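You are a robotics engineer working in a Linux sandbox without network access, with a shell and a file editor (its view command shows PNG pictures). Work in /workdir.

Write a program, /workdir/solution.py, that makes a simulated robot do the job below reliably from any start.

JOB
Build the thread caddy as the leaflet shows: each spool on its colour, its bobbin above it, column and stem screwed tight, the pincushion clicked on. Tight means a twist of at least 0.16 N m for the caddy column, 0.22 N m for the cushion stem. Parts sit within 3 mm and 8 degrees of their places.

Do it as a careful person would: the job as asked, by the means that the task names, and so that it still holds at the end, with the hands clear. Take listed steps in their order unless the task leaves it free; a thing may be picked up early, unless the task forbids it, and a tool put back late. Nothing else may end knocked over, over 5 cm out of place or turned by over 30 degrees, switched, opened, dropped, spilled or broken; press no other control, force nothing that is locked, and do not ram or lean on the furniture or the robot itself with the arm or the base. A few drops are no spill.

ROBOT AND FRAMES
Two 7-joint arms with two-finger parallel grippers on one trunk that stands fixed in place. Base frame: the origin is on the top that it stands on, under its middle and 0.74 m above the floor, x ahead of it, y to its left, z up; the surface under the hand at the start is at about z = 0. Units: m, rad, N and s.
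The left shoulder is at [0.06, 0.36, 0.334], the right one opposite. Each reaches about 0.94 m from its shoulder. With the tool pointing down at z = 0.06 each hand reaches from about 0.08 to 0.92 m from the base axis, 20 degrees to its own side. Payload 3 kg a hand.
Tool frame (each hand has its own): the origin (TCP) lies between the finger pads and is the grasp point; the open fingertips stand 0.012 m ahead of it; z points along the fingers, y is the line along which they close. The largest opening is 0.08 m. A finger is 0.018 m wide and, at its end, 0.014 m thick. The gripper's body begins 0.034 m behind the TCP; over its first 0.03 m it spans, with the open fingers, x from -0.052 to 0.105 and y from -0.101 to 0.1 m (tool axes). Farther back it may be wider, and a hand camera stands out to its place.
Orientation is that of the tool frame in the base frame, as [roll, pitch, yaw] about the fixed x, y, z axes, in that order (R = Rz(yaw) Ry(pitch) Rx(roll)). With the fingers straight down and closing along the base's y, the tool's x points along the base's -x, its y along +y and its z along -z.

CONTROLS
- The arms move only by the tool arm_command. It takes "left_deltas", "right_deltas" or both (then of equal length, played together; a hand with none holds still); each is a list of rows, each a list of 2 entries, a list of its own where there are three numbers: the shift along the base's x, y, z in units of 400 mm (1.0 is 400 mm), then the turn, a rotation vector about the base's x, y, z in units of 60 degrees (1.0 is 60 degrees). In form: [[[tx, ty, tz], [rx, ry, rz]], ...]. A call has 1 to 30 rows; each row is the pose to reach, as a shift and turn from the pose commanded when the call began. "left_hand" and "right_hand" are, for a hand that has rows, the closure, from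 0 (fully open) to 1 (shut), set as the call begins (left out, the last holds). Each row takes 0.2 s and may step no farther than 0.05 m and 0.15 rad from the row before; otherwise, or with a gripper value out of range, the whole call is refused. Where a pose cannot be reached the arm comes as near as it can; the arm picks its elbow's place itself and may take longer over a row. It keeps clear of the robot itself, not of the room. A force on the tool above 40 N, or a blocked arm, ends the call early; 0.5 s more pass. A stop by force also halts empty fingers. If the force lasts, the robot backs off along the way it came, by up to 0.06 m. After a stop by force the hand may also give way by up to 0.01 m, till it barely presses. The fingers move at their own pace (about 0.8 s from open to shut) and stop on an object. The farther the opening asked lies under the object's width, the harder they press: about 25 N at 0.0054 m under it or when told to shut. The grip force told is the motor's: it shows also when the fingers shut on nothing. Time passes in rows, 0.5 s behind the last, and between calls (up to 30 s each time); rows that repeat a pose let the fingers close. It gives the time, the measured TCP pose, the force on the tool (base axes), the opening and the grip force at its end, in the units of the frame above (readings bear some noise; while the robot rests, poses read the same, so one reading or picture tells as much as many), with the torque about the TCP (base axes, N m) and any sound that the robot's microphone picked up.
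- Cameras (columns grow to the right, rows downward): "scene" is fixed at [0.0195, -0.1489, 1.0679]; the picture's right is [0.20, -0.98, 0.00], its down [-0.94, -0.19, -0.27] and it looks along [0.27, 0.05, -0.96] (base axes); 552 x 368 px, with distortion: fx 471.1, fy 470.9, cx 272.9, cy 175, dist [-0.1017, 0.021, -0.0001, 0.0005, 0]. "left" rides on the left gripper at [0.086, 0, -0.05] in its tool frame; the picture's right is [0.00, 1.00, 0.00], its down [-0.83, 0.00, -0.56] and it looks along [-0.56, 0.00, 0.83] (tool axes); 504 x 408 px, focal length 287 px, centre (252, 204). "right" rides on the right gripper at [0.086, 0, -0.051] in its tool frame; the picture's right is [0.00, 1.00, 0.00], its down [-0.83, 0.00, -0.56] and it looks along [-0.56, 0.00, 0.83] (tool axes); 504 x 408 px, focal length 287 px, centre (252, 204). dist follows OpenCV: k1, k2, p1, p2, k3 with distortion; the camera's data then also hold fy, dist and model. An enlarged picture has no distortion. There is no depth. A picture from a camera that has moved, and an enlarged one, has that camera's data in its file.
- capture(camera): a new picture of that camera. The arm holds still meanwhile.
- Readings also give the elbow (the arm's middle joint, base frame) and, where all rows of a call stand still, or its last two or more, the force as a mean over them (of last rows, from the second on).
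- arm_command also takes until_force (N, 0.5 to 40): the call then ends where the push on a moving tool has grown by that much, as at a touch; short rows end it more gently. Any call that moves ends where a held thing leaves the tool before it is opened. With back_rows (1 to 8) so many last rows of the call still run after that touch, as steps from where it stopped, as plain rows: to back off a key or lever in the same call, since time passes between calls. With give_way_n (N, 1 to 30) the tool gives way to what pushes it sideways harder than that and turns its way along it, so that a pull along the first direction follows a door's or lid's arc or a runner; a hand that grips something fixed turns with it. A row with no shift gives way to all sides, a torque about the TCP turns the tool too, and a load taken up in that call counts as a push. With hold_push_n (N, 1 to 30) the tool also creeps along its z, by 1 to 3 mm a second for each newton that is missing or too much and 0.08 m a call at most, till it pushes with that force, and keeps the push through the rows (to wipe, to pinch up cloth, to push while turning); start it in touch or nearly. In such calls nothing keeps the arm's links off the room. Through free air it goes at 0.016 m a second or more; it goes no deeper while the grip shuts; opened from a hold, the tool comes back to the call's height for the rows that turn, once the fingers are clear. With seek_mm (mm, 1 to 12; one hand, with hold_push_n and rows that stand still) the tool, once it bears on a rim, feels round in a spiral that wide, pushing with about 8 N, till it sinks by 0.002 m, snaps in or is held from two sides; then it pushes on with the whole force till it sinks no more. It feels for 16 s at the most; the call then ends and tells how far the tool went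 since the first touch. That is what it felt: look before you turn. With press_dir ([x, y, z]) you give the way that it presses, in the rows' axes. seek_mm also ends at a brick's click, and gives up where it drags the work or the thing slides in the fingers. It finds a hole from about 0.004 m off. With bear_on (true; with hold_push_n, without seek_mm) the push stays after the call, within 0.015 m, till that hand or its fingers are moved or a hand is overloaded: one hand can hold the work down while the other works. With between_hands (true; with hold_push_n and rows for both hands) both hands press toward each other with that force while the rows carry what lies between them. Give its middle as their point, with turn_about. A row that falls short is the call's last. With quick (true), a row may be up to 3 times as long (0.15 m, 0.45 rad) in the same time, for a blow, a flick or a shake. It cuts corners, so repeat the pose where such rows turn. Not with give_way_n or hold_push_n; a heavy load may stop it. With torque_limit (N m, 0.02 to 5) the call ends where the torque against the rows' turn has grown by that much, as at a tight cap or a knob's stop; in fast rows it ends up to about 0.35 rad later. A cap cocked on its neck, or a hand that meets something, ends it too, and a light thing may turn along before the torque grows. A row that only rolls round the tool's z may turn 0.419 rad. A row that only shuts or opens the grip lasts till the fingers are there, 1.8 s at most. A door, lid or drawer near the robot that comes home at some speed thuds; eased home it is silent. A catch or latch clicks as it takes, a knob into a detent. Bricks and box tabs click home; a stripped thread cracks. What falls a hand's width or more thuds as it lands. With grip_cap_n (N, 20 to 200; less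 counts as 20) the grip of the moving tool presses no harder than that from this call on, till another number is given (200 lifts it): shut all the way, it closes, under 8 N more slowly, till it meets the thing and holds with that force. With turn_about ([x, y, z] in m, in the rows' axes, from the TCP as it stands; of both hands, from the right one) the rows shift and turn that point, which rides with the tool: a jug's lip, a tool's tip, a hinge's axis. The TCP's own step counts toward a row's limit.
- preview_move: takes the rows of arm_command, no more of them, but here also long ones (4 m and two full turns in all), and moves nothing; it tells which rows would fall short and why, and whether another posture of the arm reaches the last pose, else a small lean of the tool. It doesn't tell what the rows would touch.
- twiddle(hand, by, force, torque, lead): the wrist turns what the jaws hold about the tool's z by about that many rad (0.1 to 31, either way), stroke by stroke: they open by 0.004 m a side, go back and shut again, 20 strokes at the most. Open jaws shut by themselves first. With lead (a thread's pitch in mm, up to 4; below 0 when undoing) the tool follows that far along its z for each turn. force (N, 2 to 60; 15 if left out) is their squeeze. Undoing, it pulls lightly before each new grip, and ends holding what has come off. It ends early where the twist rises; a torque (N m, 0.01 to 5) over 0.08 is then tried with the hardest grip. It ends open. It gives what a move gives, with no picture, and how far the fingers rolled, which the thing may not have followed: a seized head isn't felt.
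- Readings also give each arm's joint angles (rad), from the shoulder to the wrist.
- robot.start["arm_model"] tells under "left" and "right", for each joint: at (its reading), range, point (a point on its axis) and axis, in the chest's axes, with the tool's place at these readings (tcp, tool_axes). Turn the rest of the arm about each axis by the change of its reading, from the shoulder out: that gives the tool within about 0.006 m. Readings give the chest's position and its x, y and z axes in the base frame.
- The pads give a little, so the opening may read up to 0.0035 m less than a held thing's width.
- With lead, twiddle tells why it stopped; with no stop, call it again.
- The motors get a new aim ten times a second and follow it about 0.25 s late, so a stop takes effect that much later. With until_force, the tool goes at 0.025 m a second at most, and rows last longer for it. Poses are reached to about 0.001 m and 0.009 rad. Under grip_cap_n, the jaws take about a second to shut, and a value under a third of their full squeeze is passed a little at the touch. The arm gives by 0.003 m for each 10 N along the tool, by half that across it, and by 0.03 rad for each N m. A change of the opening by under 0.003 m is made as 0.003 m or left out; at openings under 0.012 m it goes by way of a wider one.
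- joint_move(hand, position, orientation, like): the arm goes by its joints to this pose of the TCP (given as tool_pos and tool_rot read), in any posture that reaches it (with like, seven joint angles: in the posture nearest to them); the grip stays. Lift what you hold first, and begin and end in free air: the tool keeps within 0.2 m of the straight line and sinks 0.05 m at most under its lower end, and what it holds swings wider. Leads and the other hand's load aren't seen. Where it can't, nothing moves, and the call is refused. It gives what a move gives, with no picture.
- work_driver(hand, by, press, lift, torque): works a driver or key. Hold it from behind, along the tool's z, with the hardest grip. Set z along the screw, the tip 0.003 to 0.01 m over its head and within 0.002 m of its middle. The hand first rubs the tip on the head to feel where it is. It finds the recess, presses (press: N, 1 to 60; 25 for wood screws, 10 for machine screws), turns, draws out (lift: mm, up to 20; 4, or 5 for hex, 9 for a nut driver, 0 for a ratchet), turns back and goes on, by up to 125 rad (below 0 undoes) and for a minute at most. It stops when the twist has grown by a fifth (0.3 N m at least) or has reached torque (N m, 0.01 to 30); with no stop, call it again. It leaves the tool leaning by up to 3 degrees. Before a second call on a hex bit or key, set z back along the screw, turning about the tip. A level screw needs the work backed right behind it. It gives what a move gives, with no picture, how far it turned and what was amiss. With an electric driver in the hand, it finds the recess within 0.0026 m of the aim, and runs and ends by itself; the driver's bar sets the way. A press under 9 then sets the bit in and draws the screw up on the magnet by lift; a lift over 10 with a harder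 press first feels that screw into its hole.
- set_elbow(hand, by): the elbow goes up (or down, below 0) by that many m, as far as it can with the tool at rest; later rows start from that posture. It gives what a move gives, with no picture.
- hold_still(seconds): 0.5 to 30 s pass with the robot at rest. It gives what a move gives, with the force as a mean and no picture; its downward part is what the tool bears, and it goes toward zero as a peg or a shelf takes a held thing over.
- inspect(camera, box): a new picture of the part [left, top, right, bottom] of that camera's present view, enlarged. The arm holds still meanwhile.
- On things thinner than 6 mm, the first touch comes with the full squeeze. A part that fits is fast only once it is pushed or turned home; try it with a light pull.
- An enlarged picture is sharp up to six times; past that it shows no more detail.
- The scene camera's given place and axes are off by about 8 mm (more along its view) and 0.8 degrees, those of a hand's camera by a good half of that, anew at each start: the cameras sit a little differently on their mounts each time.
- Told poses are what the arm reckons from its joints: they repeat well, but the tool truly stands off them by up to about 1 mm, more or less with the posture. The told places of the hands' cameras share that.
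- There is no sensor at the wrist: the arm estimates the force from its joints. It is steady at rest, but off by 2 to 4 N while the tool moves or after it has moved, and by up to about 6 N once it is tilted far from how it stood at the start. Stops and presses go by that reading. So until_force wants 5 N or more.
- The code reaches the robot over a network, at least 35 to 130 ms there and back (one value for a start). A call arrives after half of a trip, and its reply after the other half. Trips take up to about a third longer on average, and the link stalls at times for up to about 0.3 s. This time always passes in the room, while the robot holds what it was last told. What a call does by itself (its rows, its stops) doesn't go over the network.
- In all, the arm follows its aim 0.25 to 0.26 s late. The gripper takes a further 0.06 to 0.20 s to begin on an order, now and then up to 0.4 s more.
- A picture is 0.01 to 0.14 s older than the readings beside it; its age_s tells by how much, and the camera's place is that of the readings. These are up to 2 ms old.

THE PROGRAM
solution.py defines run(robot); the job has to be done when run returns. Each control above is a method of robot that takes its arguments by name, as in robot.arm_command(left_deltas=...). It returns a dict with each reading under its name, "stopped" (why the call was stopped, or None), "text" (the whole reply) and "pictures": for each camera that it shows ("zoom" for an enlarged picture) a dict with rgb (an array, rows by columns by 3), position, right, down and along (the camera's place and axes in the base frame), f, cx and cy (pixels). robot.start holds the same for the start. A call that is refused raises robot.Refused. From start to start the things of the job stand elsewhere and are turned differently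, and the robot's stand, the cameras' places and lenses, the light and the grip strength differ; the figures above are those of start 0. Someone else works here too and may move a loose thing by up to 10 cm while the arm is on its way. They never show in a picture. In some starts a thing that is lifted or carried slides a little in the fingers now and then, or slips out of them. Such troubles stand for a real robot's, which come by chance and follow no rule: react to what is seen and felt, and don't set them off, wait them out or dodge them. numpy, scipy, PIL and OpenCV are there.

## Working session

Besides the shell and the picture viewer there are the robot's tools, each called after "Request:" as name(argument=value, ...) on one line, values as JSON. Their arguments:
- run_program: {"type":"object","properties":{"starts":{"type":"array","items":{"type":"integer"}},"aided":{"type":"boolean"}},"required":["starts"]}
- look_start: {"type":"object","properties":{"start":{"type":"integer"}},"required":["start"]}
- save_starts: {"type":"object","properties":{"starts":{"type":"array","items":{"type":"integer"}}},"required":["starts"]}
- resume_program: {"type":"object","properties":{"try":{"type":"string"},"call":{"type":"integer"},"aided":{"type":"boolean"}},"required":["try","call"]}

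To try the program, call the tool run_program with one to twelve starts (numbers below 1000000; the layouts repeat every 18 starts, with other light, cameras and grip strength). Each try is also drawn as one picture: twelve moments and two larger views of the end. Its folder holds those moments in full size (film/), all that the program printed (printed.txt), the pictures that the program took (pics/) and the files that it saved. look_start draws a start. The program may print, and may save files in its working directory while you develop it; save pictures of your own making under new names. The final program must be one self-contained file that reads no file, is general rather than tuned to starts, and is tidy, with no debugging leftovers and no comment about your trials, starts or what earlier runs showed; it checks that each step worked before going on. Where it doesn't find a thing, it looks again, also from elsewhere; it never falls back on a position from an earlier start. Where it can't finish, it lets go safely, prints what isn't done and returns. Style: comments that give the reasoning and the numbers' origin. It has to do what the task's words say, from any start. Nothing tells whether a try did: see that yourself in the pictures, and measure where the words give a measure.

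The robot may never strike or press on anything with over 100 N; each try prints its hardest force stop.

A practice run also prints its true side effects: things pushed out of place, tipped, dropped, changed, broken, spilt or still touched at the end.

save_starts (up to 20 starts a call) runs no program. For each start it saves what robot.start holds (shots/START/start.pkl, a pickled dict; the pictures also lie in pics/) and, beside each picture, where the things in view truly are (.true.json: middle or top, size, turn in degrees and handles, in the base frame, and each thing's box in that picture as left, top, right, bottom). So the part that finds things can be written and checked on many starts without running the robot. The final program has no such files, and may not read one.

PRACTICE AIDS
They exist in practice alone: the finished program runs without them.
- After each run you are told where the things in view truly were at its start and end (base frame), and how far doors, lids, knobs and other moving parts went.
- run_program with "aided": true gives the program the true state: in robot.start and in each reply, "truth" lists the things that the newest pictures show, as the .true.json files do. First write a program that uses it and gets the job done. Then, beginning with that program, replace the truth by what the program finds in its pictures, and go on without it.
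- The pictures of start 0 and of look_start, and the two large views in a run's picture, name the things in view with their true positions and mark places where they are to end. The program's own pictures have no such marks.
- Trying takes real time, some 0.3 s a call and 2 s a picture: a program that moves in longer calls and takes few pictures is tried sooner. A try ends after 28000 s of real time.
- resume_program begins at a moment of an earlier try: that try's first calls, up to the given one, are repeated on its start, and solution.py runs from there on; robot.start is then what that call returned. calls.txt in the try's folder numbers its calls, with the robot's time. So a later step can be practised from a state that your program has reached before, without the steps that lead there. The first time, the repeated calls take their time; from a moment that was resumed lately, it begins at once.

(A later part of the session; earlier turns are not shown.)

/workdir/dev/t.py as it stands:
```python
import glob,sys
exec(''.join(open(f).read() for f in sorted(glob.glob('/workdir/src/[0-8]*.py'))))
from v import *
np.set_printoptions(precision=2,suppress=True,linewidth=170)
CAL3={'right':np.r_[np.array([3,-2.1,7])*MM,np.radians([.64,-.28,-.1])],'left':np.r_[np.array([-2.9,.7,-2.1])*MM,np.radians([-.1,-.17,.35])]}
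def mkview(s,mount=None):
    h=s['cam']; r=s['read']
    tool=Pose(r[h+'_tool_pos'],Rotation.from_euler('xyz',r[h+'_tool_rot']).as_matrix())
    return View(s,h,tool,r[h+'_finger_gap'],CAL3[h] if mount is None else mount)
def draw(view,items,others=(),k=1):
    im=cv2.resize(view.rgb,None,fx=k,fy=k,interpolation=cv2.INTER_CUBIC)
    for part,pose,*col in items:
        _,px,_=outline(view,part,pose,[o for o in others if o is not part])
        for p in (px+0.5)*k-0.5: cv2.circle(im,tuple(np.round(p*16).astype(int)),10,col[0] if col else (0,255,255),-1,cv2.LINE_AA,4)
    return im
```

```bash
cd /workdir && cat src/60_arm.py src/70_plan.py
```

```text
# ---------------------------------------------------------------- moving an arm

CAMERA, CAMERA_AXIS = np.array([0.086, 0, -0.05]), np.array([-0.56, 0, 0.83])  # in tool axes
# High up on its own side, where it is in no picture and in nobody's way. The shoulder
# itself faces the table's middle, so that its wide housing stands across the way there.
PARKED = np.array([0.65, -0.2, -1.55, 1.0, -0.2, 2.1, -0.8])
HAND_KEEPS, LINK_KEEPS = 0.018, 0.008  # the robot stops about this far short of itself
TOUCH = 7  # N; the force reading is off by up to 4 N while the arm moves


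class Space:
    """What an arm has to keep clear of: the things on the table, and the robot with its other arm."""

    def __init__(self, arm, other_posture=PARKED, but=None):
        self.chain, self.things = arm.chain, arm.scene.balls(but)
        pedestals = [PEDESTAL + np.r_[a.chain.shoulder[:2], 0, 0] for a in (arm, arm.other)]
        hand = [*arm.other.chain.pose(other_posture)((0.02, 0, -0.07)), 0.115]
        self.robot = np.vstack([*pedestals, arm.other.chain.balls(other_posture), hand])

    def room(self, q, boxes, floor=-1.0):
        """A posture's least clearances from the things, and from the robot beyond what it keeps anyway."""
        tool, links = self.chain.pose(q), self.chain.balls(q)
        things = min(clearance(tool, boxes, self.things, floor), gap_between(links[7:], self.things),
                     (links[:, 2] - links[:, 3]).min())
        robot = min(clearance(tool, boxes, np.vstack([self.robot, links[:7]])) - HAND_KEEPS,
                    gap_between(links[7:], self.robot) - LINK_KEEPS)
        return np.array([things, robot])


class Arm:
    def __init__(self, robot, hand, readings, scene):
        self.robot, self.hand, self.readings, self.scene = robot, hand, readings, scene
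        self.chain = Chain(robot.start, hand)
        self.other = None
        self.mount = np.zeros(6)
        self.first_tool = self.tool
        self.load = self.hold = None  # the held part, and its pose in tool axes
        self.aim = self.tool  # the pose last commanded, from which rows count
        self.shunned = []  # tool poses that it set out for without success

    def call(self, control, **arguments):
        try:
            reply = getattr(self.robot, control)(**arguments)
        except self.robot.Refused as refusal:
            raise Setback(f"{control} was refused: {refusal}") from None
        self.readings.update(reply)
        return reply

    def read(self, name):
        return np.array(self.readings[f"{self.hand}_{name}"], float)

    @property
    def tool(self):
        return Pose(self.read("tool_pos"), Rotation.from_euler("xyz", self.read("tool_rot")).as_matrix())

    @property
    def q(self):
        return self.read("joint angles")

    @property
    def gap(self):
        return float(self.read("finger_gap"))

    @property
    def carried(self):
        """The load where it is now, as a list of one or none."""
        return [self.load.at(self.tool * self.hold)] if self.load else []

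    def boxes(self):
        """The hand and its load."""
        boxes = hand_boxes(self.gap)
        return boxes if self.load is None else np.vstack([boxes, load_box(self.load, self.hold)])

    # ---- short, straight moves

    def deltas(self, poses):
        return {f"{self.hand}_deltas": [[((pose.p - self.aim.p) / 0.4).tolist(),
                                         (rotvec(pose.R @ self.aim.R.T) / (np.pi / 3)).tolist()] for pose in poses]}

    def rows(self, poses, **options):
        """Goes through the poses in one call. Tells whether it reached the last."""
        stopped = self.call("arm_command", **self.deltas(poses), **options)["stopped"]
        reached = not stopped and norm(poses[-1].p - self.tool.p) < 4 * MM
        self.aim = poses[-1] if reached else self.tool
        return reached

    def line(self, pose, step):
        way = np.r_[pose.p - self.aim.p, rotvec(pose.R @ self.aim.R.T)]
        n = int(np.clip(np.ceil(max(norm(way[:3]) / step, norm(way[3:]) / 0.08)), 1, 30))
        return [self.aim.nudged(k / n * way) for k in range(1, n + 1)]

    def check_way(self, pose):
        """An arm that can't follow its rows strays from them, which it must not do among the parts."""
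        if "fall short" in self.call("preview_move", **self.deltas(self.line(pose, 0.02)))["text"]:
            raise Setback(f"the {self.hand} arm would fall short")

    def move(self, pose):
        if not self.rows(self.line(pose, 0.025)):
            raise Setback(f"the {self.hand} hand did not get through")

    def settle(self, pose):
        """A move ends within a millimetre; the joints' friction decides where. Another try may do better."""
        for _ in range(4):
            self.move(pose)
            if norm((pose.p - self.tool.p)[:2]) < 0.5 * MM:
                break
            self.aim = Pose(0.5 * (self.aim.p + self.tool.p), self.aim.R)

    def feel(self, pose, step=0.005):
        """Goes down toward the pose until it touches something, and gives the height that is
        left. A stop counts as a touch only if a second try gets no farther."""
        for _ in range(4):
            before = self.tool.p[2]
            if self.rows(self.line(pose, step), until_force=TOUCH):
                break
            self.aim = Pose(at_height(pose.p, self.tool.p[2]), pose.R)
            if before - self.tool.p[2] < 1.5 * MM:
                break
        return self.tool.p[2] - pose.p[2]

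    def press(self, force):
        """Pushes straight down for 2 s, and gives the reply."""
        reply = self.call("arm_command", **self.deltas([self.aim] * 10), hold_push_n=force, press_dir=[0, 0, -1])
        self.aim = Pose(at_height(self.aim.p, self.tool.p[2]), self.aim.R)
        return reply

    def rise(self):
        """Straight up, until the hand and its load are clear of everything or the arm is at its end."""
        boxes, things = self.boxes(), self.scene.balls()
        poses = [self.aim.shifted(rise * Z) for rise in np.arange(0, 0.25, 0.01)]
        free = next((p for p in poses if clearance(p, boxes, things, self.scene.safe_level) > 0.014), poses[-1])
        if free is not poses[0]:
            self.rows(self.line(free, 0.025))

    def set_gap(self, gap):
        self.rows([self.aim], **{f"{self.hand}_hand": float(np.clip(1 - gap / 0.08, 0, 1))})

    # ---- long moves

    def routes(self, goal):
        """Ways through joint space, the direct one first, then ever higher, then roundabout ones."""
        start = self.q
        yield [start, goal]
        for rise in (0.04, 0.08, 0.14, 0.22):
            ends = [self.chain.follow(q, self.chain.pose(q).shifted(rise * Z)) for q in (start, goal)]
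            ends = [q if up is None else up for q, up in zip((start, goal), ends)]
            yield [start, *ends, goal]
        dice = np.random.default_rng(0)
        for spread in np.linspace(0.1, 1.0, 400):
            first, last = ends if dice.random() < 0.5 else (start, goal)
            via = first + dice.random() * (last - first) + spread * dice.normal(size=7)
            yield [start, first, np.clip(via, self.chain.low + 0.1, self.chain.high - 0.1), last, goal]

    def travel(self, goal):
        """Goes to a posture by a way that is clear of everything known."""
        self.rise()
        space, boxes = Space(self, self.other.q), self.boxes()

        def room(q):
            return space.room(q, boxes, self.scene.safe_level)

        # The ends may be tight, but the way between them is no tighter, and it never touches.
        margin = np.clip(np.minimum(room(self.q), room(goal)) - 2 * MM, (1 * MM, -1), (0.018, 0.01))
        for route in self.routes(goal):
            if all(np.all(room(q) > margin) for q in divide(route, 0.04)):
                # Short hops keep the robot's own path close to the checked one.
                for q in divide(route, 0.8):
                    self.hop(q)
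                return
        raise Setback(f"no free way for the {self.hand} arm")

    def hop(self, q):
        pose = self.chain.pose(q)
        try:
            stopped = self.call("joint_move", hand=self.hand, position=pose.p.tolist(), like=q.tolist(),
                                orientation=Rotation.from_matrix(pose.R).as_euler("xyz").tolist())["stopped"]
            self.aim = self.tool if stopped else pose
        except Setback:
            # joint_move keeps a hand's width from the robot's own parts; rows may come nearer.
            poses = [self.chain.pose(between) for between in divide([self.q, q], 0.025)]
            stopped = not all(self.rows(poses[i:i + 30]) for i in range(0, len(poses), 30))
        if stopped:
            raise Setback(f"the {self.hand} arm did not get through")

    def park(self):
        if np.abs(self.q - PARKED).max() > 0.2:
            self.travel(PARKED)

    # ---- the hand's camera

    def view_from(self, tool):
        """The camera at this tool pose, for telling what it would show; the picture in it is the first one."""
        view = View(self.robot.start["pictures"][self.hand], self.hand, tool, self.gap, np.zeros(6))
        view.told = tool * self.first_tool.inverse() * view.told
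        view.set_mount(self.mount)
        return view

    def look(self, points=None):
        """The whole picture, or one enlarged round these points."""
        if points is None:
            picture = self.call("capture", camera=self.hand)["pictures"][self.hand]
        else:
            view = self.view_from(self.tool)
            low, high = (np.clip(end(view.project(points), 0), 0, view.size) for end in (np.min, np.max))
            # Pixels finer than 0.16 mm would only show how the parts differ from their models.
            least = max(1 / 6, 0.16 * MM / view.pixel_size(points).min())
            half = view.size / 2 * min(1, max(least, *(high - low + 12) / view.size))
            centre = np.clip((low + high) / 2, half, view.size - half)
            box = np.round(np.r_[centre - half, centre + half]).astype(int).tolist()
            picture = self.call("inspect", camera=self.hand, box=box)["pictures"]["zoom"]
        return View(picture, self.hand, self.tool, self.gap, self.mount)


def divide(route, step):
    """Postures along a route, at most `step` rad apart; the light last joint may turn thrice as far."""
    for a, b in zip(route, route[1:]):
        n = int(np.ceil(np.abs((b - a) / [1, 1, 1, 1, 1.5, 1.5, 3]).max() / step - 1e-6))
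        yield from (a + (b - a) * k / n for k in range(1, n + 1))


def load_box(part, hold):
    points = hold(part.skin)
    return np.array([[points.min(0), points.max(0)]])


# ---------------------------------------------------------------- choosing grips

HEADINGS = np.radians(np.arange(0, 360, 10))
TILTS = (0, -0.25, 0.25, -0.5, 0.5, -0.7, 0.7, -0.86, 0.86, -1.06, 1.06)  # of the fingers against the part's axis
# Costs: 1 stands for 8 mm of room beside the hand. A transfer under EASY is taken
# as it is; an approach over WORST is not worth its risk.
EASY, WORST = 4.0, 6.0
LOOK_RISE = 0.025  # from this far over its pin a held spool no longer hides the pin's tip
# N m to tighten with: a quarter more than the task asks, for the wrist's estimate is rough.
SCREWS = {"column": 0.20, "stem": 0.28}
# The TCP's height on a part, and its width there. The pads reach from 12 mm ahead of
# the TCP to 7 mm behind it. The tier is taken by a peg: the palm does not fit between them.
GRIPS = {"spool": (0.045, 0.029), "bobbin": (0.015, 0.0205), "column": (0.091, 0.031),
         "stem": (0.078, 0.048), "cushion": (0.017, 0.049), "tier": (0.071, 0.005)}


def opening(part):
    """Open jaws stand this far apart for it: 5 mm of play a side."""
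    return GRIPS[part.kind][1] + 0.010


@dataclass
class Approach:
    """A way straight down to a tool pose, from a posture above it."""
    arm: Arm
    tool: Pose
    hold: Pose  # the part in tool axes
    above: np.ndarray
    cost: float
    drop: float = 0.0  # how far over its seat the part is let go


@dataclass
class Transfer:
    """One arm takes a part and puts it on a spot of the table, or else where it belongs."""
    part: Part
    take: Approach
    put: Approach
    spot: Pose = None

    @property
    def cost(self):
        return self.take.cost + self.put.cost


@contextmanager
def supposing(poses):
    """For planning: as if these parts stood at these poses, or (None) were gone."""
    real = {part: part.pose for part in poses}
    for part, pose in poses.items():
        part.pose = pose
    try:
        yield
    finally:
        for part, pose in real.items():
            part.pose = pose


def tops(balls):
    """Only the highest of the balls that stand over each square millimetre."""
    balls = balls[np.argsort(-balls[:, 2])]
    return balls[np.unique(np.round(balls[:, :2] / MM) @ [1, 1e4], return_index=True)[1]]


def room_above(tool, boxes, balls):
    """The least clearance on the way straight down to a tool pose whose y is level. A ball
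    that lies beyond a box in a level or downward direction does so all the way up."""
    down = np.arctan2(-tool.R[2, 0], -tool.R[2, 2])
    angles = np.clip(np.pi / 4 * (np.round(down / (np.pi / 4)) + np.arange(-3, 4)), down - np.pi / 2, down + np.pi / 2)
    directions = np.c_[np.sin(angles), np.cos(angles)]
    ends = dot(np.where(directions > 0, boxes[:, 1:, ::2], boxes[:, :1, ::2]), directions)
    centres = tool.local(balls[:, :3]).T
    beyond = ((directions @ centres[::2])[None] - ends[..., None]).max(1)
    beside = np.maximum(boxes[:, 0, 1:2] - centres[1], centres[1] - boxes[:, 1, 1:2])
    distance = np.sqrt((np.maximum(beyond, 0) ** 2 + np.maximum(beside, 0) ** 2).min(0)) - balls[:, 3]
    return distance.min(initial=AMPLE)


def best_approach(arm, part, options, watched, watch_from, limit):
    """The cheapest of the options (tool pose, hold) to come down to with open jaws, or
    None. Costs are for little room, a tilted hand, a strained arm, likeness to a try that
    failed, and watched points that the camera can't see when it is watch_from higher."""
    scene, chain, boxes = arm.scene, arm.chain, hand_boxes(opening(part))
    if lowest(options[0][0], HAND_BOXES) < TRAY_FLOOR + 3 * MM:
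        return None
    space, others = Space(arm, but=part), scene.near(watched[0], part)
    near = space.things[norm((space.things[:, :3] - watched[0])[:, :2]) < 0.25]
    near = tops(near[near[:, 2] + near[:, 3] > lowest(options[0][0], boxes) - 2 * MM])
    rated = []
    for tool, hold in options:
        pitch = np.pi - tool.lean
        cost = 1.25 * pitch ** 2 + 0.25 * (pitch > 0.1) + 2 * sum(
            norm(tool.p - t.p) < 0.03 and norm(rotvec(tool.R @ t.R.T)) < 0.6 for t in arm.shunned)
        if cost < limit and (room := room_above(tool, boxes, near)) > 2 * MM:
            rated.append((cost + 0.008 / room, tool, hold))
    best = None
    for cost, tool, hold in sorted(rated, key=lambda r: r[0]):
        postures = chain.postures(tool) if cost < limit else np.zeros((0, 7))
        postures = postures[np.argsort(chain.strain(postures))[:32:8]]
        postures = postures[cost + chain.strain(postures) < limit]
        if not len(postures) or clearance(tool, HAND_BOXES, space.robot) < HAND_KEEPS:
            continue
        eye = tool(CAMERA) + watch_from * Z
        cost += 2 * np.any([o.hides(watched, eye, o.pose, MM) for o in others] or [False], 0).mean()
        loaded = np.vstack([boxes, load_box(part, hold)])
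        starts = (tool.shifted(rise * Z) for rise in np.arange(watch_from, 0.3, 0.01) if cost < limit)
        start = next((s for s in starts if clearance(s, loaded, near, scene.safe_level) > 0.018), None)
        for q in postures if start else ():
            room = space.room(q, HAND_BOXES)
            if np.all(room > (2 * MM, 0)) and (above := chain.follow(q, start)) is not None:
                things, robot = np.minimum(room, space.room(above, loaded))
                total = cost + max(chain.strain(q), chain.strain(above)) + 40 * (AMPLE - HAND_KEEPS - robot)
                if things > 2 * MM and robot > 0 and total < limit:
                    best, limit = Approach(arm, tool, hold, above, total), total
                    break
    return best


def grips(part, tilt):
    """Sets of options (tool pose, hold) that close square to the part's axis, each with
    a cost. Within a set the part sits alike in the fingers."""
    def options(pose, point):
        if pose.lean < 0.1:
            attitudes = [(heading, tilt) for heading in HEADINGS]
        else:
            attitudes = [(bearing(pose.axis), tilt - pose.lean), (bearing(-pose.axis), tilt + pose.lean)]
        tools = [Pose(pose(point), hand_axes(*a)) for a in attitudes if abs(a[1]) < 1.1]
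        tools = [t.shifted(max(0, floor + 3 * MM - lowest(t, finger_boxes(0))) * Z) for t in tools]
        return [(tool, tool.inverse() * pose) for tool in tools]

    floor, height = part.pose(part.skin)[:, 2].min(), GRIPS[part.kind][0]
    if part.kind == "tier":
        return [(0, [option]) for at in UPPER.values() for option in options(part.pose, at_height(at, height))[::3]]
    heights = [(0, height)]
    if part.kind == "bobbin":
        # The fingertips' lowest corner stays 3 mm over its underside; more to clear a rim, or spools with the palm.
        tip = 0.012 * np.cos(tilt) + 0.009 * abs(np.sin(tilt))
        heights = [(0, tip + 3 * MM), (0.8, tip + 5.5 * MM), (2, tip + 7.5 * MM)]
    poses = [part.pose]
    if part.colour:  # spools and bobbins are alike at both ends
        poses.append(part.pose * Pose(part.length * Z, spin(X, np.pi)))
    return [(cost, found) for pose in poses for cost, h in heights if (found := options(pose, h * Z))]


def ways_to_take(arms, part, tilts=TILTS):
    """The best approach of each arm for each way of holding the part, the cheapest first."""
    ways, watched = [], part.pose(circle(part.radius, part.face, 8))
    for arm, tilt in itertools.product(arms, tilts):
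        for cost, options in grips(part, tilt):
            if way := best_approach(arm, part, options, watched, 0.05, WORST - cost):
                ways.append(replace(way, cost=way.cost + cost))
    return sorted(ways, key=lambda way: way.cost)


def way_to_put(arm, part, hold, spot=None, limit=WORST):
    """The best approach that brings the part, held like this, home or else upright to a spot."""
    home, pin = (part.home, part.pin) if spot is None else (spot, 0.02)
    if spot is None and part.kind in SCREWS and not in_line(hold):
        return None
    turns = [0] if part.keyed and spot is None else HEADINGS
    # Where the palm would meet the stem's cap, a spool is let go short of its seat and slides the rest.
    best = None
    for drop in (0, 0.009, 0.018) if part.kind == "spool" and spot is None else (0,):
        options = [(home * Pose(drop * Z, spin(Z, a)) * hold.inverse(), hold) for a in turns]
        if lowest(options[0][0], finger_boxes(0)) > home.p[2] + MM:
            watched = home(circle(4 * MM, pin, 6))
            if way := best_approach(arm, part, options, watched, pin + LOOK_RISE - drop, limit - 100 * drop):
                best = replace(way, cost=way.cost + 100 * drop, drop=drop)
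                limit = best.cost
    return best


def in_line(hold):
    """Whether the wrist's roll would turn the held part about its own axis."""
    return hold.axis[2] < -np.cos(0.03) and norm(hold.p[:2]) < 1.8 * MM


def best_transfer(part, takes, spot=None, limit=2 * WORST):
    best = None
    for take in takes:
        if put := take.cost < limit and way_to_put(take.arm, part, take.hold, spot, min(WORST, limit - take.cost)):
            best = Transfer(part, take, put, spot)
            limit = best.cost
    return best


def free_spots(arms, part):
    """Places to set a part down, in a tray or ahead of the base; those that both arms reach well first."""
    scene = arms[0].scene
    grid = np.array([(x, y, 0) for x in np.arange(-2, 3) * 0.045 for y in np.arange(-2, 3) * 0.045])
    points = np.vstack([*(tray.pose(grid) for tray in scene.trays), scene.base.pose(grid + 0.2 * X)])
    balls = np.vstack([scene.balls(part), Space(arms[0]).robot])
    balls = balls[balls[:, 2] - balls[:, 3] < 0.25]

    def awkward(point):
        room = (norm((balls[:, :3] - point)[:, :2]) - balls[:, 3]).min() - part.radius
        reach = max(abs(norm((point - arm.chain.shoulder)[:2]) - 0.52) for arm in arms)
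        return reach + 0.003 / room if room > 0.025 else np.inf

    return [Pose(at_height(p, scene.floor(p))) for p in sorted(points, key=awkward) if awkward(p) < np.inf]


def plan(arms, part):
    """The next transfer toward fitting the part: to its place if that is easy, else
    by way of a better spot, else a neighbour that is in the way goes aside first."""
    best = best_transfer(part, ways_to_take(arms, part, TILTS[:3]), limit=2.0)
    if best:
        return best
    takes = ways_to_take(arms, part)
    best = best_transfer(part, takes)
    if best and best.cost < EASY:
        return best
    limit = best.cost - 1 if best else np.inf
    for spot in free_spots(arms, part)[:6] if takes else ():
        if first := best_transfer(part, takes, spot, limit - 1):
            with supposing({part: spot}):
                if best_transfer(part, ways_to_take(arms, part, TILTS[:5]), limit=min(WORST, limit - first.cost)):
                    return first
    return clearing(arms, part, takes[0].cost - 1.5 if takes else WORST) or best


def clearing(arms, part, limit):
    """A transfer that takes a loose neighbour out of the way of an approach cheaper than the limit."""
    loose = [p for p in arms[0].scene.near(part.pose.p, part) if not p.fitted]
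    with supposing(dict.fromkeys(loose)):
        takes = ways_to_take(arms, part)
    if not takes or takes[0].cost >= limit:
        return None
    room = {p: room_above(takes[0].tool, hand_boxes(opening(part)), as_balls(p.pose(p.skin))) for p in loose}
    for neighbour in sorted((p for p in loose if room[p] < 0.008), key=room.get):
        ways = ways_to_take(arms, neighbour)
        for spot in [s for s in free_spots(arms, neighbour) if norm(s.p - part.pose.p) > 0.16][:4]:
            if transfer := best_transfer(neighbour, ways, spot):
                return transfer
    return None


def viewpoint(arm, target, distance, headings):
    """The easiest posture in which the camera is aimed at the target from this far, or None."""
    space, options = Space(arm), []
    for heading, pitch in itertools.product(headings, (0, -0.25, 0.25, -0.5)):
        axes = hand_axes(heading, pitch)
        postures = arm.chain.postures(Pose(target - axes @ (CAMERA + distance * CAMERA_AXIS), axes))
        if len(postures):
            q = postures[arm.chain.strain(postures).argmin()]
            if space.room(q, arm.boxes(), arm.scene.safe_level).min() > 0.02:
                options.append((arm.chain.strain(q) + abs(pitch), q))
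    return min(options, key=lambda o: o[0])[1] if options else None
```

```bash
cd /workdir && cat src/75_look.py src/80_job.py dev/trace.py dev/show.py
```

```text
# ---------------------------------------------------------------- close looks

def locate(arm, part):
    """Measures a loose part from where the hand stands."""
    view = arm.look(part.pose(part.middle + 1.2 * (part.skin - part.middle)))
    others = arm.scene.near(part.pose.p, part)
    turning = 0.1 if part.keyed or abs(part.pose.axis[2]) < 0.9 else 0
    pose = slide(view, part, part.pose, 0.010, others)
    pose = fit([view], part, pose, [0.01, 0.01, 0.5 * MM, 0, 0, turning], others, part.pose)
    if agreement(view, part, pose, others) < 0.45:
        raise Setback(f"the {part.name} is not where it was")
    part.pose = pose


def check_grip(arm):
    if arm.gap < 0.4 * GRIPS[arm.load.kind][1]:
        part, arm.load = arm.load, None
        raise Setback(f"the {part.name} is not in the fingers")


def measure_hold(arm):
    """How the load sits in the fingers. It can have slid or swung between the pads."""
    check_grip(arm)
    part, tool, expected = arm.load, arm.tool, arm.tool * arm.hold
    view = arm.look(np.vstack([expected(part.skin), tool(circle(0.02, 0.01))]))
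    spread = [3 * MM, 3 * MM if part.keyed else MM, 3 * MM, 0.005, 0.1, 0.1 if part.keyed else 0.005]
    options = []
    for swing in (0, -0.1, 0.1, -0.22, 0.22, -0.36, 0.36, -0.55, 0.55, -0.75, 0.75):
        guess = slide(view, part, tool * Pose(0 * Z, spin(Y, swing)) * arm.hold, 0.010)
        pose = fit([view], part, guess, spread, prior=expected, axes=tool.R)
        options.append((agreement(view, part, pose), pose))
    score, pose = max(options, key=lambda o: o[0])
    if score < 0.4:
        raise Setback(f"the {part.name} is not seen in the fingers")
    arm.hold = tool.inverse() * pose
    return score


def upright_at(arm, place):
    """The tool pose in which the load stands at the place; only a keyed part takes its turn too."""
    now = arm.tool * arm.hold
    return Pose(place.p, place.R if arm.load.keyed else shortest_turn(now.axis, Z) @ now.R) * arm.hold.inverse()


def lookout(arm):
    """A tool pose over the load's pin, or as little beside it as need be to see the pin past the load."""
    part, scene = arm.load, arm.scene
    over = upright_at(arm, part.home).shifted((part.pin + LOOK_RISE) * Z)
    tip, others, space = part.home(circle(5 * MM, part.pin, 8)), scene.near(part.home.p, part.anchor), Space(arm)
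    shifts = [r * toward(a) + h * Z for r in np.arange(0, 0.11, 0.02) for a in HEADINGS[::3] for h in (0, 0.025, 0.05)]
    for pose in (over.shifted(shift) for shift in sorted(shifts, key=norm)):
        if arm.view_from(pose).shows(tip, [*others, part.at(pose * arm.hold)]).all():
            q = arm.chain.follow(arm.q, pose)
            if q is not None and np.all(space.room(q, arm.boxes()) > (6 * MM, 0)):
                return pose
    return over


def measure_anchor(arm, part):
    """Measures the piece of the caddy that the part goes on, round the part's pin."""
    anchor = part.anchor
    view = arm.look(part.home(np.vstack([circle(0.035, h) for h in (part.pin - 0.04, part.pin + 0.005)])))
    others = arm.scene.near(anchor.pose.p, anchor) + arm.carried
    pose = slide(view, anchor, anchor.pose, 0.006, others)
    pose = fit([view], anchor, pose, [3 * MM, 3 * MM, 0.7 * MM, 0, 0, 0.03 * anchor.keyed], others, anchor.pose)
    score = agreement(view, anchor, pose, others)
    if score < 0.45:
        raise Setback(f"the {anchor.name} is not where it was")
    arm.scene.move_caddy(anchor, pose)
    return score


def check_seat(arm, part):
    """Looks whether the part has come to sit on its place; if so, it counts as fitted."""
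    home, others = part.home, arm.scene.near(part.home.p, part)
    view = arm.look(home(part.middle + 1.4 * (part.skin - part.middle)))
    pose = slide(view, part, part.pose, 0.006, others)
    pose = fit([view], part, pose, [0.6 * MM, 0.6 * MM, 5 * MM, 0, 0, 0.1 * part.keyed], others, part.pose)
    score = agreement(view, part, pose, others)
    if score < 0.45 or norm(pose.p - home.p) > 3 * MM:
        part.pose = pose
        raise Setback(f"the {part.name} does not sit on its place")
    part.pose, part.fitted = Pose(home.p, pose.R), True
    return score, pose.p - home.p


# ---------------------------------------------------------------- handling

# Where a part misses its pin, it is tried this far to each side: bore and chamfer forgive 1.7 mm.
PECKS = [0 * Z, 0 * Z, *(1.5 * MM * toward(a) for a in np.radians([0, 180, 90, 270]))]


@contextmanager
def attempt(way):
    """An approach that ends in a setback is shunned from then on."""
    way.arm.shunned.append(way.tool)
    yield way.arm
    way.arm.shunned.pop()


def withdraw(way):
    arm = way.arm
    arm.move(Pose(at_height(arm.aim.p, max(arm.aim.p[2], arm.chain.pose(way.above).p[2])), arm.aim.R))


def take(part, way):
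    way.arm.other.park()
    with attempt(way) as arm:
        part.pose = planned = way.tool * way.hold
        arm.set_gap(opening(part))
        arm.travel(way.above)
        locate(arm, part)
        if part.apart(part.pose, planned) > 6 * MM:
            raise Setback(f"the {part.name} has been moved")
        arm.check_way(part.pose * way.hold.inverse())
        # A second look from just above it is sharper, and shows whether it is still there.
        near = (part.pose(part.skin)[:, 2].max() + 0.025 - way.tool.p[2]) * Z
        arm.move((part.pose * way.hold.inverse()).shifted(near))
        locate(arm, part)
        tool = part.pose * way.hold.inverse()
        arm.settle(tool.shifted(near - 0.008 * Z))
        if arm.feel(tool) > 2.5 * MM:
            raise Setback(f"the fingers met something beside the {part.name}")
        arm.set_gap(0)
        arm.load, arm.hold, part.pose = part, arm.tool.inverse() * part.pose, None
        check_grip(arm)
        withdraw(way)


def let_go(arm, place):
    part = arm.load
    arm.set_gap(opening(part))
    arm.load, part.pose = None, place


def destination(arm, spot, wanted):
    """Where the load goes (None for its place) and by which approach. If it can't
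    get where it was meant to go as it is held now, it is set down for a new grip."""
    first = [spot] if spot or arm.load is wanted else []
    for spot in itertools.chain(first, free_spots([arm, arm.other], arm.load)[:25]):
        if way := way_to_put(arm, arm.load, arm.hold, spot, 2 * WORST):
            return spot, way
    raise Setback(f"there is no way to put the {arm.load.name} anywhere")


def deliver(arm, spot, wanted):
    """Carries the load over its destination, planning anew if it slides on the way, and puts it there."""
    part = arm.load
    arm.other.park()
    measure_hold(arm)
    for _ in range(4):
        spot, way = destination(arm, spot, wanted)
        with attempt(way):
            arm.travel(way.above)
            measure_hold(arm)
            if part.apart(arm.hold, way.hold) < 2.5 * MM:
                return set_down(way, spot) if spot else put_on(way)
    raise Setback(f"the {part.name} keeps sliding in the fingers")


def set_down(way, spot):
    arm = way.arm
    spot = Pose(spot.p, (way.tool * way.hold).R)
    tool = upright_at(arm, spot)
    arm.check_way(tool)
    arm.move(tool.shifted(0.03 * Z))
    if arm.feel(tool.shifted(-0.5 * MM * Z), 3 * MM) > 4 * MM:
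        raise Setback(f"the spot for the {arm.load.name} is not free")
    let_go(arm, spot)
    withdraw(way)


def find_pin(way):
    """Brings the load onto the tip of its pin, and gives the tool pose that would seat it."""
    arm, part = way.arm, way.arm.load
    for peck in PECKS:
        pose = lookout(arm)
        arm.check_way(pose)
        arm.move(pose)
        measure_hold(arm)
        if part.apart(arm.hold, way.hold) > 4 * MM:
            raise Setback(f"the {part.name} has slid in the fingers")
        measure_anchor(arm, part)
        tool = upright_at(arm, part.home).shifted(peck)
        arm.move(Pose(at_height(tool.p, arm.aim.p[2]), tool.R))
        arm.check_way(tool.shifted(way.drop * Z))
        arm.settle(tool.shifted((part.pin + 3 * MM) * Z))
        # On the tip it stops within 2.5 mm, by the give of arm and pads; a thread starts 4 mm down.
        if arm.feel(tool.shifted((part.pin - 6 * MM) * Z), 1.5 * MM) < 3.3 * MM:
            return tool
        arm.move(tool.shifted((part.pin + LOOK_RISE) * Z))
    raise Setback(f"the {part.name} does not find its pin")


def put_on(way):
    arm, part = way.arm, way.arm.load
    tool = find_pin(way)
    if part.kind in SCREWS:
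        screw(arm)
    elif part.kind == "cushion":
        click(arm)
    else:
        # Should it bind on the way, it slides the rest once it is let go.
        arm.feel(tool.shifted(way.drop * Z))
    let_go(arm, part.home)
    arm.move(arm.aim.shifted(0.03 * Z))
    check_seat(arm, part)
    withdraw(way)


def screw(arm):
    """Both threads are M8, with a pitch of 1.25 mm, and take about four turns."""
    part = arm.load
    arm.press(6)
    for _ in range(5):
        reply = arm.call("twiddle", hand=arm.hand, by=20, force=20, torque=SCREWS[part.kind], lead=1.25)
        arm.aim = arm.tool
        if "rose to the torque" in (reply["stopped"] or ""):
            return
    raise Setback(f"the {part.name} does not get tight")


def click(arm):
    for force in (10, 17, 24, 30):
        if "click" in arm.press(force)["text"]:
            return
    raise Setback("the cushion does not click on")


# ---------------------------------------------------------------- the job

# Places of the TCP, heading and pitch from which the cameras see the whole table
# from two sides, well above the leaflet.
STATIONS = {"left": (((0.40, 0.45, 0.36), 0, -0.45), ((0.40, 0.12, 0.36), 0, -0.45),
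                     ((0.42, 0.00, 0.37), np.pi, -0.15), ((0.42, 0.40, 0.37), np.pi, -0.15)),
            "right": (((0.40, -0.30, 0.36), 0, -0.45), ((0.40, 0.00, 0.36), 0, -0.45),
                      ((0.42, 0.20, 0.37), np.pi, -0.15), ((0.42, -0.25, 0.37), np.pi, -0.15))}


class Job:
    def __init__(self, robot):
        readings = dict(robot.start)
        self.scene = Scene()
        self.arms = left, right = [Arm(robot, hand, readings, self.scene) for hand in HANDS]
        left.other, right.other = right, left

    @property
    def holder(self):
        return next((arm for arm in self.arms if arm.load), None)

    @property
    def missing(self):
        return [p for p in self.scene.parts if p.pose is None and all(arm.load is not p for arm in self.arms)]

    def overview(self, arm):
        arm.other.park()
        views = []
        for place, heading, pitch in STATIONS[arm.hand]:
            postures = arm.chain.postures(Pose(place, hand_axes(heading, pitch)))
            arm.travel(postures[arm.chain.strain(postures).argmin()])
            views.append(arm.look())
        return views

    def survey(self):
        """The first look at the table, which also calibrates the hands' cameras on the base."""
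        scene, base = self.scene, self.scene.base
        for arm in self.arms:
            arm.rise()
        views = {arm: self.overview(arm) for arm in self.arms}
        everything = sum(views.values(), [])
        scene.find_base(everything)
        for arm in self.arms:
            arm.mount, base.pose = calibrate(views[arm], base)
        scene.find_trays(everything)
        # Near views from four sides tell a shift of the camera from a turn of it.
        for arm in reversed(self.arms):
            arm.other.park()
            for heading in np.radians([180, 90, 0, -90]):
                q = viewpoint(arm, base.pose.p + 0.04 * Z, 0.24, heading + np.radians([0, -30, 30]))
                if q is not None:
                    arm.travel(q)
                    views[arm].append(arm.look(base.pose(base.skin)))
            arm.mount, base.pose = calibrate(views[arm], base)
        self.search(everything)

    def search(self, views):
        """Finds the missing parts in these views, or else from more places, near the base first."""
        scene = self.scene
        targets = [np.array([x, y, 0]) for x in (0.1, 0.3, 0.5) for y in np.arange(-0.6, 0.61, 0.2)]
        targets.sort(key=lambda target: norm(target - scene.base.pose.p))
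        for start in range(0, len(targets) + 1, 7):
            for standing in (True, False):
                scene.find_parts(views, self.missing, standing)
            if not self.missing:
                return
            for arm, side in zip(self.arms, (1, -1)):
                for target in targets[start:start + 7]:
                    if side * (target[1] - 0.01) > 0 and (q := viewpoint(arm, target, 0.3, HEADINGS[::4])) is not None:
                        arm.other.park()
                        arm.travel(q)
                        views.append(arm.look())

    def recover(self):
        """After a setback nothing is taken for granted: not the grip, nor any loose thing's place."""
        for arm in self.arms:
            arm.call("hold_still", seconds=1.0)
            if arm.load and arm.gap < 0.4 * GRIPS[arm.load.kind][1]:
                arm.load = None
            arm.rise()
        views = sum((self.overview(arm) for arm in self.arms), [])
        self.scene.check(views)
        self.search(views)

    def advance(self, part):
        """One transfer toward fitting the part."""
        if self.holder:
            return deliver(self.holder, None, part)
        if part.pose is None:
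            raise Setback(f"the {part.name} is not to be found")
        transfer = plan(self.arms, part)
        if transfer is None:
            raise Setback(f"no grip reaches the {part.name}")
        take(transfer.part, transfer.take)
        deliver(transfer.take.arm, transfer.spot, part)

    def fit(self, part):
        """Tells whether the part got to its place. A hard one takes up to five transfers; the rest are spare."""
        troubled = False
        for _ in range(12):
            try:
                if not self.scene.surveyed:
                    self.survey()
                elif troubled:
                    self.recover()
                troubled = False
                self.advance(part)
            except Setback as setback:
                print(f"{part.name}: {setback}")
                troubled = True
            if part.fitted:
                return True
        return False

    def finish(self):
        """Sets down whatever is still held, and takes the hands out of the way."""
        for arm in self.arms:
            try:
                if arm.load:
                    deliver(arm, None, None)
                arm.park()
            except Setback as setback:
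                print(f"{arm.hand} arm: {setback}")


def run(robot):
    job = Job(robot)
    for part in job.scene.parts:
        if not job.fit(part):
            break
    job.finish()
    undone = [part.name for part in job.scene.parts if not part.fitted]
    print("Not done: " + ", ".join(undone) if undone else "The caddy is built.")


# ======== dev tracing
import pickle,time,functools,traceback
np.set_printoptions(precision=2,suppress=True,linewidth=200)
LOG=open('log.txt','w'); NSHOT=[0]; NCALL=[0]
def log(*a): print(*a,file=LOG,flush=True)
def P(p): return f"[{p.p[0]*1000:.1f} {p.p[1]*1000:.1f} {p.p[2]*1000:.1f} | ax {np.degrees(p.R[0,2]):.1f} {np.degrees(p.R[1,2]):.1f} | yaw {np.degrees(bearing(p.R[:,0])):.1f}]" if p else 'None'
def H(p): return f"[{p.p[0]*1000:.2f} {p.p[1]*1000:.2f} {p.p[2]*1000:.2f} | sw {np.degrees(np.arctan2(p.R[0,2],-p.R[2,2])):.1f} side {np.degrees(np.arcsin(p.R[1,2])):.1f}]"
_call=Arm.call
def call(self,control,**a):
    NCALL[0]+=1
    try: r=_call(self,control,**a)
    except Exception as e: log('  REFUSED',NCALL[0],control,e); raise
    if control=='preview_move':
        if 'short' in r['text']: log('  PREVIEW',r['text'])
    elif control not in('capture','inspect'):
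        o={k:v for k,v in a.items() if not k.endswith('deltas') and k not in('hand','position','orientation','like','press_dir')}
        dq=np.abs(self.q-a['like']).max() if 'like' in a else 0
        log(f"  c{NCALL[0]} t{r.get('time',0):.0f} {self.hand[0]} {control[:5]} {o or ''} -> {self.tool.p*1000} gap {self.gap*1000:.1f} F{self.read('ft_force')} g{self.read('grasp_force'):.0f}",f'dq {dq:.2f}' if dq>.15 else '',(r['stopped'] or '')[:150])
        rest=' '.join(l for l in r['text'].split('\n') if not l.startswith(('left_','right_','chest','time','left joints','right joints','stopped')))
        if rest.strip(): log('     TEXT',rest[:300])
    return r
Arm.call=call
_look=Arm.look
def look(self,points=None):
    v=_look(self,points)
    pic=dict(rgb=v.rgb,f=v.f,cx=v.centre[0]+.5,cy=v.centre[1]+.5,position=v.told.p,right=v.told.R[:,0],down=v.told.R[:,1],along=v.told.R[:,2])
    sc=self.scene
    pic.update(cam=self.hand,tag='full' if points is None else 'zoom',read={k:x for k,x in self.readings.items() if k.startswith(('left_','right_'))},mount=self.mount,truth=self.readings.get('truth'),
       scene={p.name:(p.pose.p,p.pose.R,p.fitted) for p in sc.things()},load=self.load and (self.load.name,self.hold.p,self.hold.R))
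    pickle.dump(pic,open('shot%03d.pkl'%NSHOT[0],'wb')); log(f'  shot {NSHOT[0]} f {v.f:.0f}'); v.n=NSHOT[0]; NSHOT[0]+=1
    return v
Arm.look=look
def dump_state(job,name='state.pkl'):
    sc=job.scene
    pickle.dump(dict(mounts=[a.mount for a in job.arms],parts={p.name:(p.pose.p,p.pose.R,p.fitted) for p in sc.things()},trays=[(t.pose.p,t.pose.R) for t in sc.trays],fixed=sc.fixed),open(name,'wb'))
def part_named(job,n): return next(p for p in job.scene.parts if p.name==n)
def wrapped(f,name,after,before=None):
    def g(*a,**k):
        if before: before(*a,**k)
        t=time.process_time()
        try: r=f(*a,**k)
        except Setback as e:
            if not getattr(e,'seen',0): log('  SETBACK in',name,':',e); e.seen=1
            raise
        g.dt=time.process_time()-t
        try: after and after(r,*a,**k)
        except Exception as e: log('trace error',name,repr(e))
        return r
    return g
def traced(cls,name,after=None,before=None):
    if cls is None: globals()[name]=wrapped(globals()[name],name,after,before)
    else: setattr(cls,name,wrapped(getattr(cls,name),name,after,before))
def desc(w): 
    return f"{w.arm.hand[0]} {w.cost:.2f} hd {np.degrees(bearing(-w.tool.R[:,0])):4.0f} p {np.arcsin(-w.tool.R[2,0]):.2f} d{w.drop*1000:.0f}"
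LAST=[0]
_agreement=agreement
def agreement(*a,**k): LAST[0]=_agreement(*a,**k); return LAST[0]
traced(None,'locate',lambda r,arm,part: log(f'  LOCATE {LAST[0]:.2f}',part.name,P(part.pose)))
traced(None,'measure_hold',lambda r,arm: log(f'  HOLD {r or 0:.2f}',H(arm.hold)))
traced(None,'measure_anchor',lambda r,arm,part: log(f'  ANCHOR {LAST[0]:.2f}',P(part.anchor.pose)))
traced(None,'check_seat',lambda r,arm,part: log(f'  SEAT {LAST[0]:.2f}',r and r[1]*1000,P(part.pose)))
traced(None,'plan',lambda r,arms,part: log('  PLAN',part.name,r and (r.part.name,desc(r.take),desc(r.put),P(r.spot)),f'{plan.dt:.1f}s'))
traced(None,'destination',lambda r,*a: log('  DEST',P(r[0]),desc(r[1])))
traced(None,'lookout',lambda r,arm: log('  LOOKOUT',(r.p-upright_at(arm,arm.load.home).p-arm.load.pin*Z)*1000))
traced(Arm,'feel',lambda r,*a: log(f'  FEEL left {r*1000:.1f}'))
traced(Job,'fit',None,lambda job,part: log('==== ',part.name))
traced(Job,'advance')
def _stock(r,job):
    for p in job.scene.things():
        if not p.fitted or p.keyed: log('    ',p.name,P(p.pose))
    log('  MISSING',[p.name for p in job.missing])
traced(Job,'survey',lambda r,job: (dump_state(job),log('MOUNTS',[a.mount*1000 for a in job.arms]),_stock(r,job)))
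traced(Job,'recover',_stock,lambda job: log('  RECOVER'))
from t import *
# python3 show.py RUN START idx,idx,.. [cols] [scale] : pictures with the program's beliefs drawn in
def parts_of(s):
    out=[]
    for n,(p,R,f) in s['scene'].items():
        w=n.split(); out.append(Part(w[-1],w[0] if len(w)>1 else None).at(Pose(p,R)))
    return out
def view_of(s): return mkview(s,s['mount'])
def load1(run,st,i): return pickle.load(open(glob.glob(f'/workdir/runs/{int(run):03d}_start{st}')[0]+'/shot%03d.pkl'%i,'rb'))
if __name__=='__main__':
    ims=[]; idx=eval(sys.argv[3]); 
    for i in idx:
        s=load1(sys.argv[1],sys.argv[2],i); v=view_of(s); ps=parts_of(s)
        items=[(p,p.pose) for p in ps]
        if s['load']:
            w=s['load'][0].split(); L=Part(w[-1]).at(v.tool*Pose(*s['load'][1:])); items.append((L,L.pose,(255,0,255))); ps.append(L)
        ims.append(v.rgb if len(sys.argv)>6 else draw(v,items,ps))
    grid(ims,int(sys.argv[4]) if len(sys.argv)>4 else 3,scale=float(sys.argv[5]) if len(sys.argv)>5 else 1,labels=list(idx))
```

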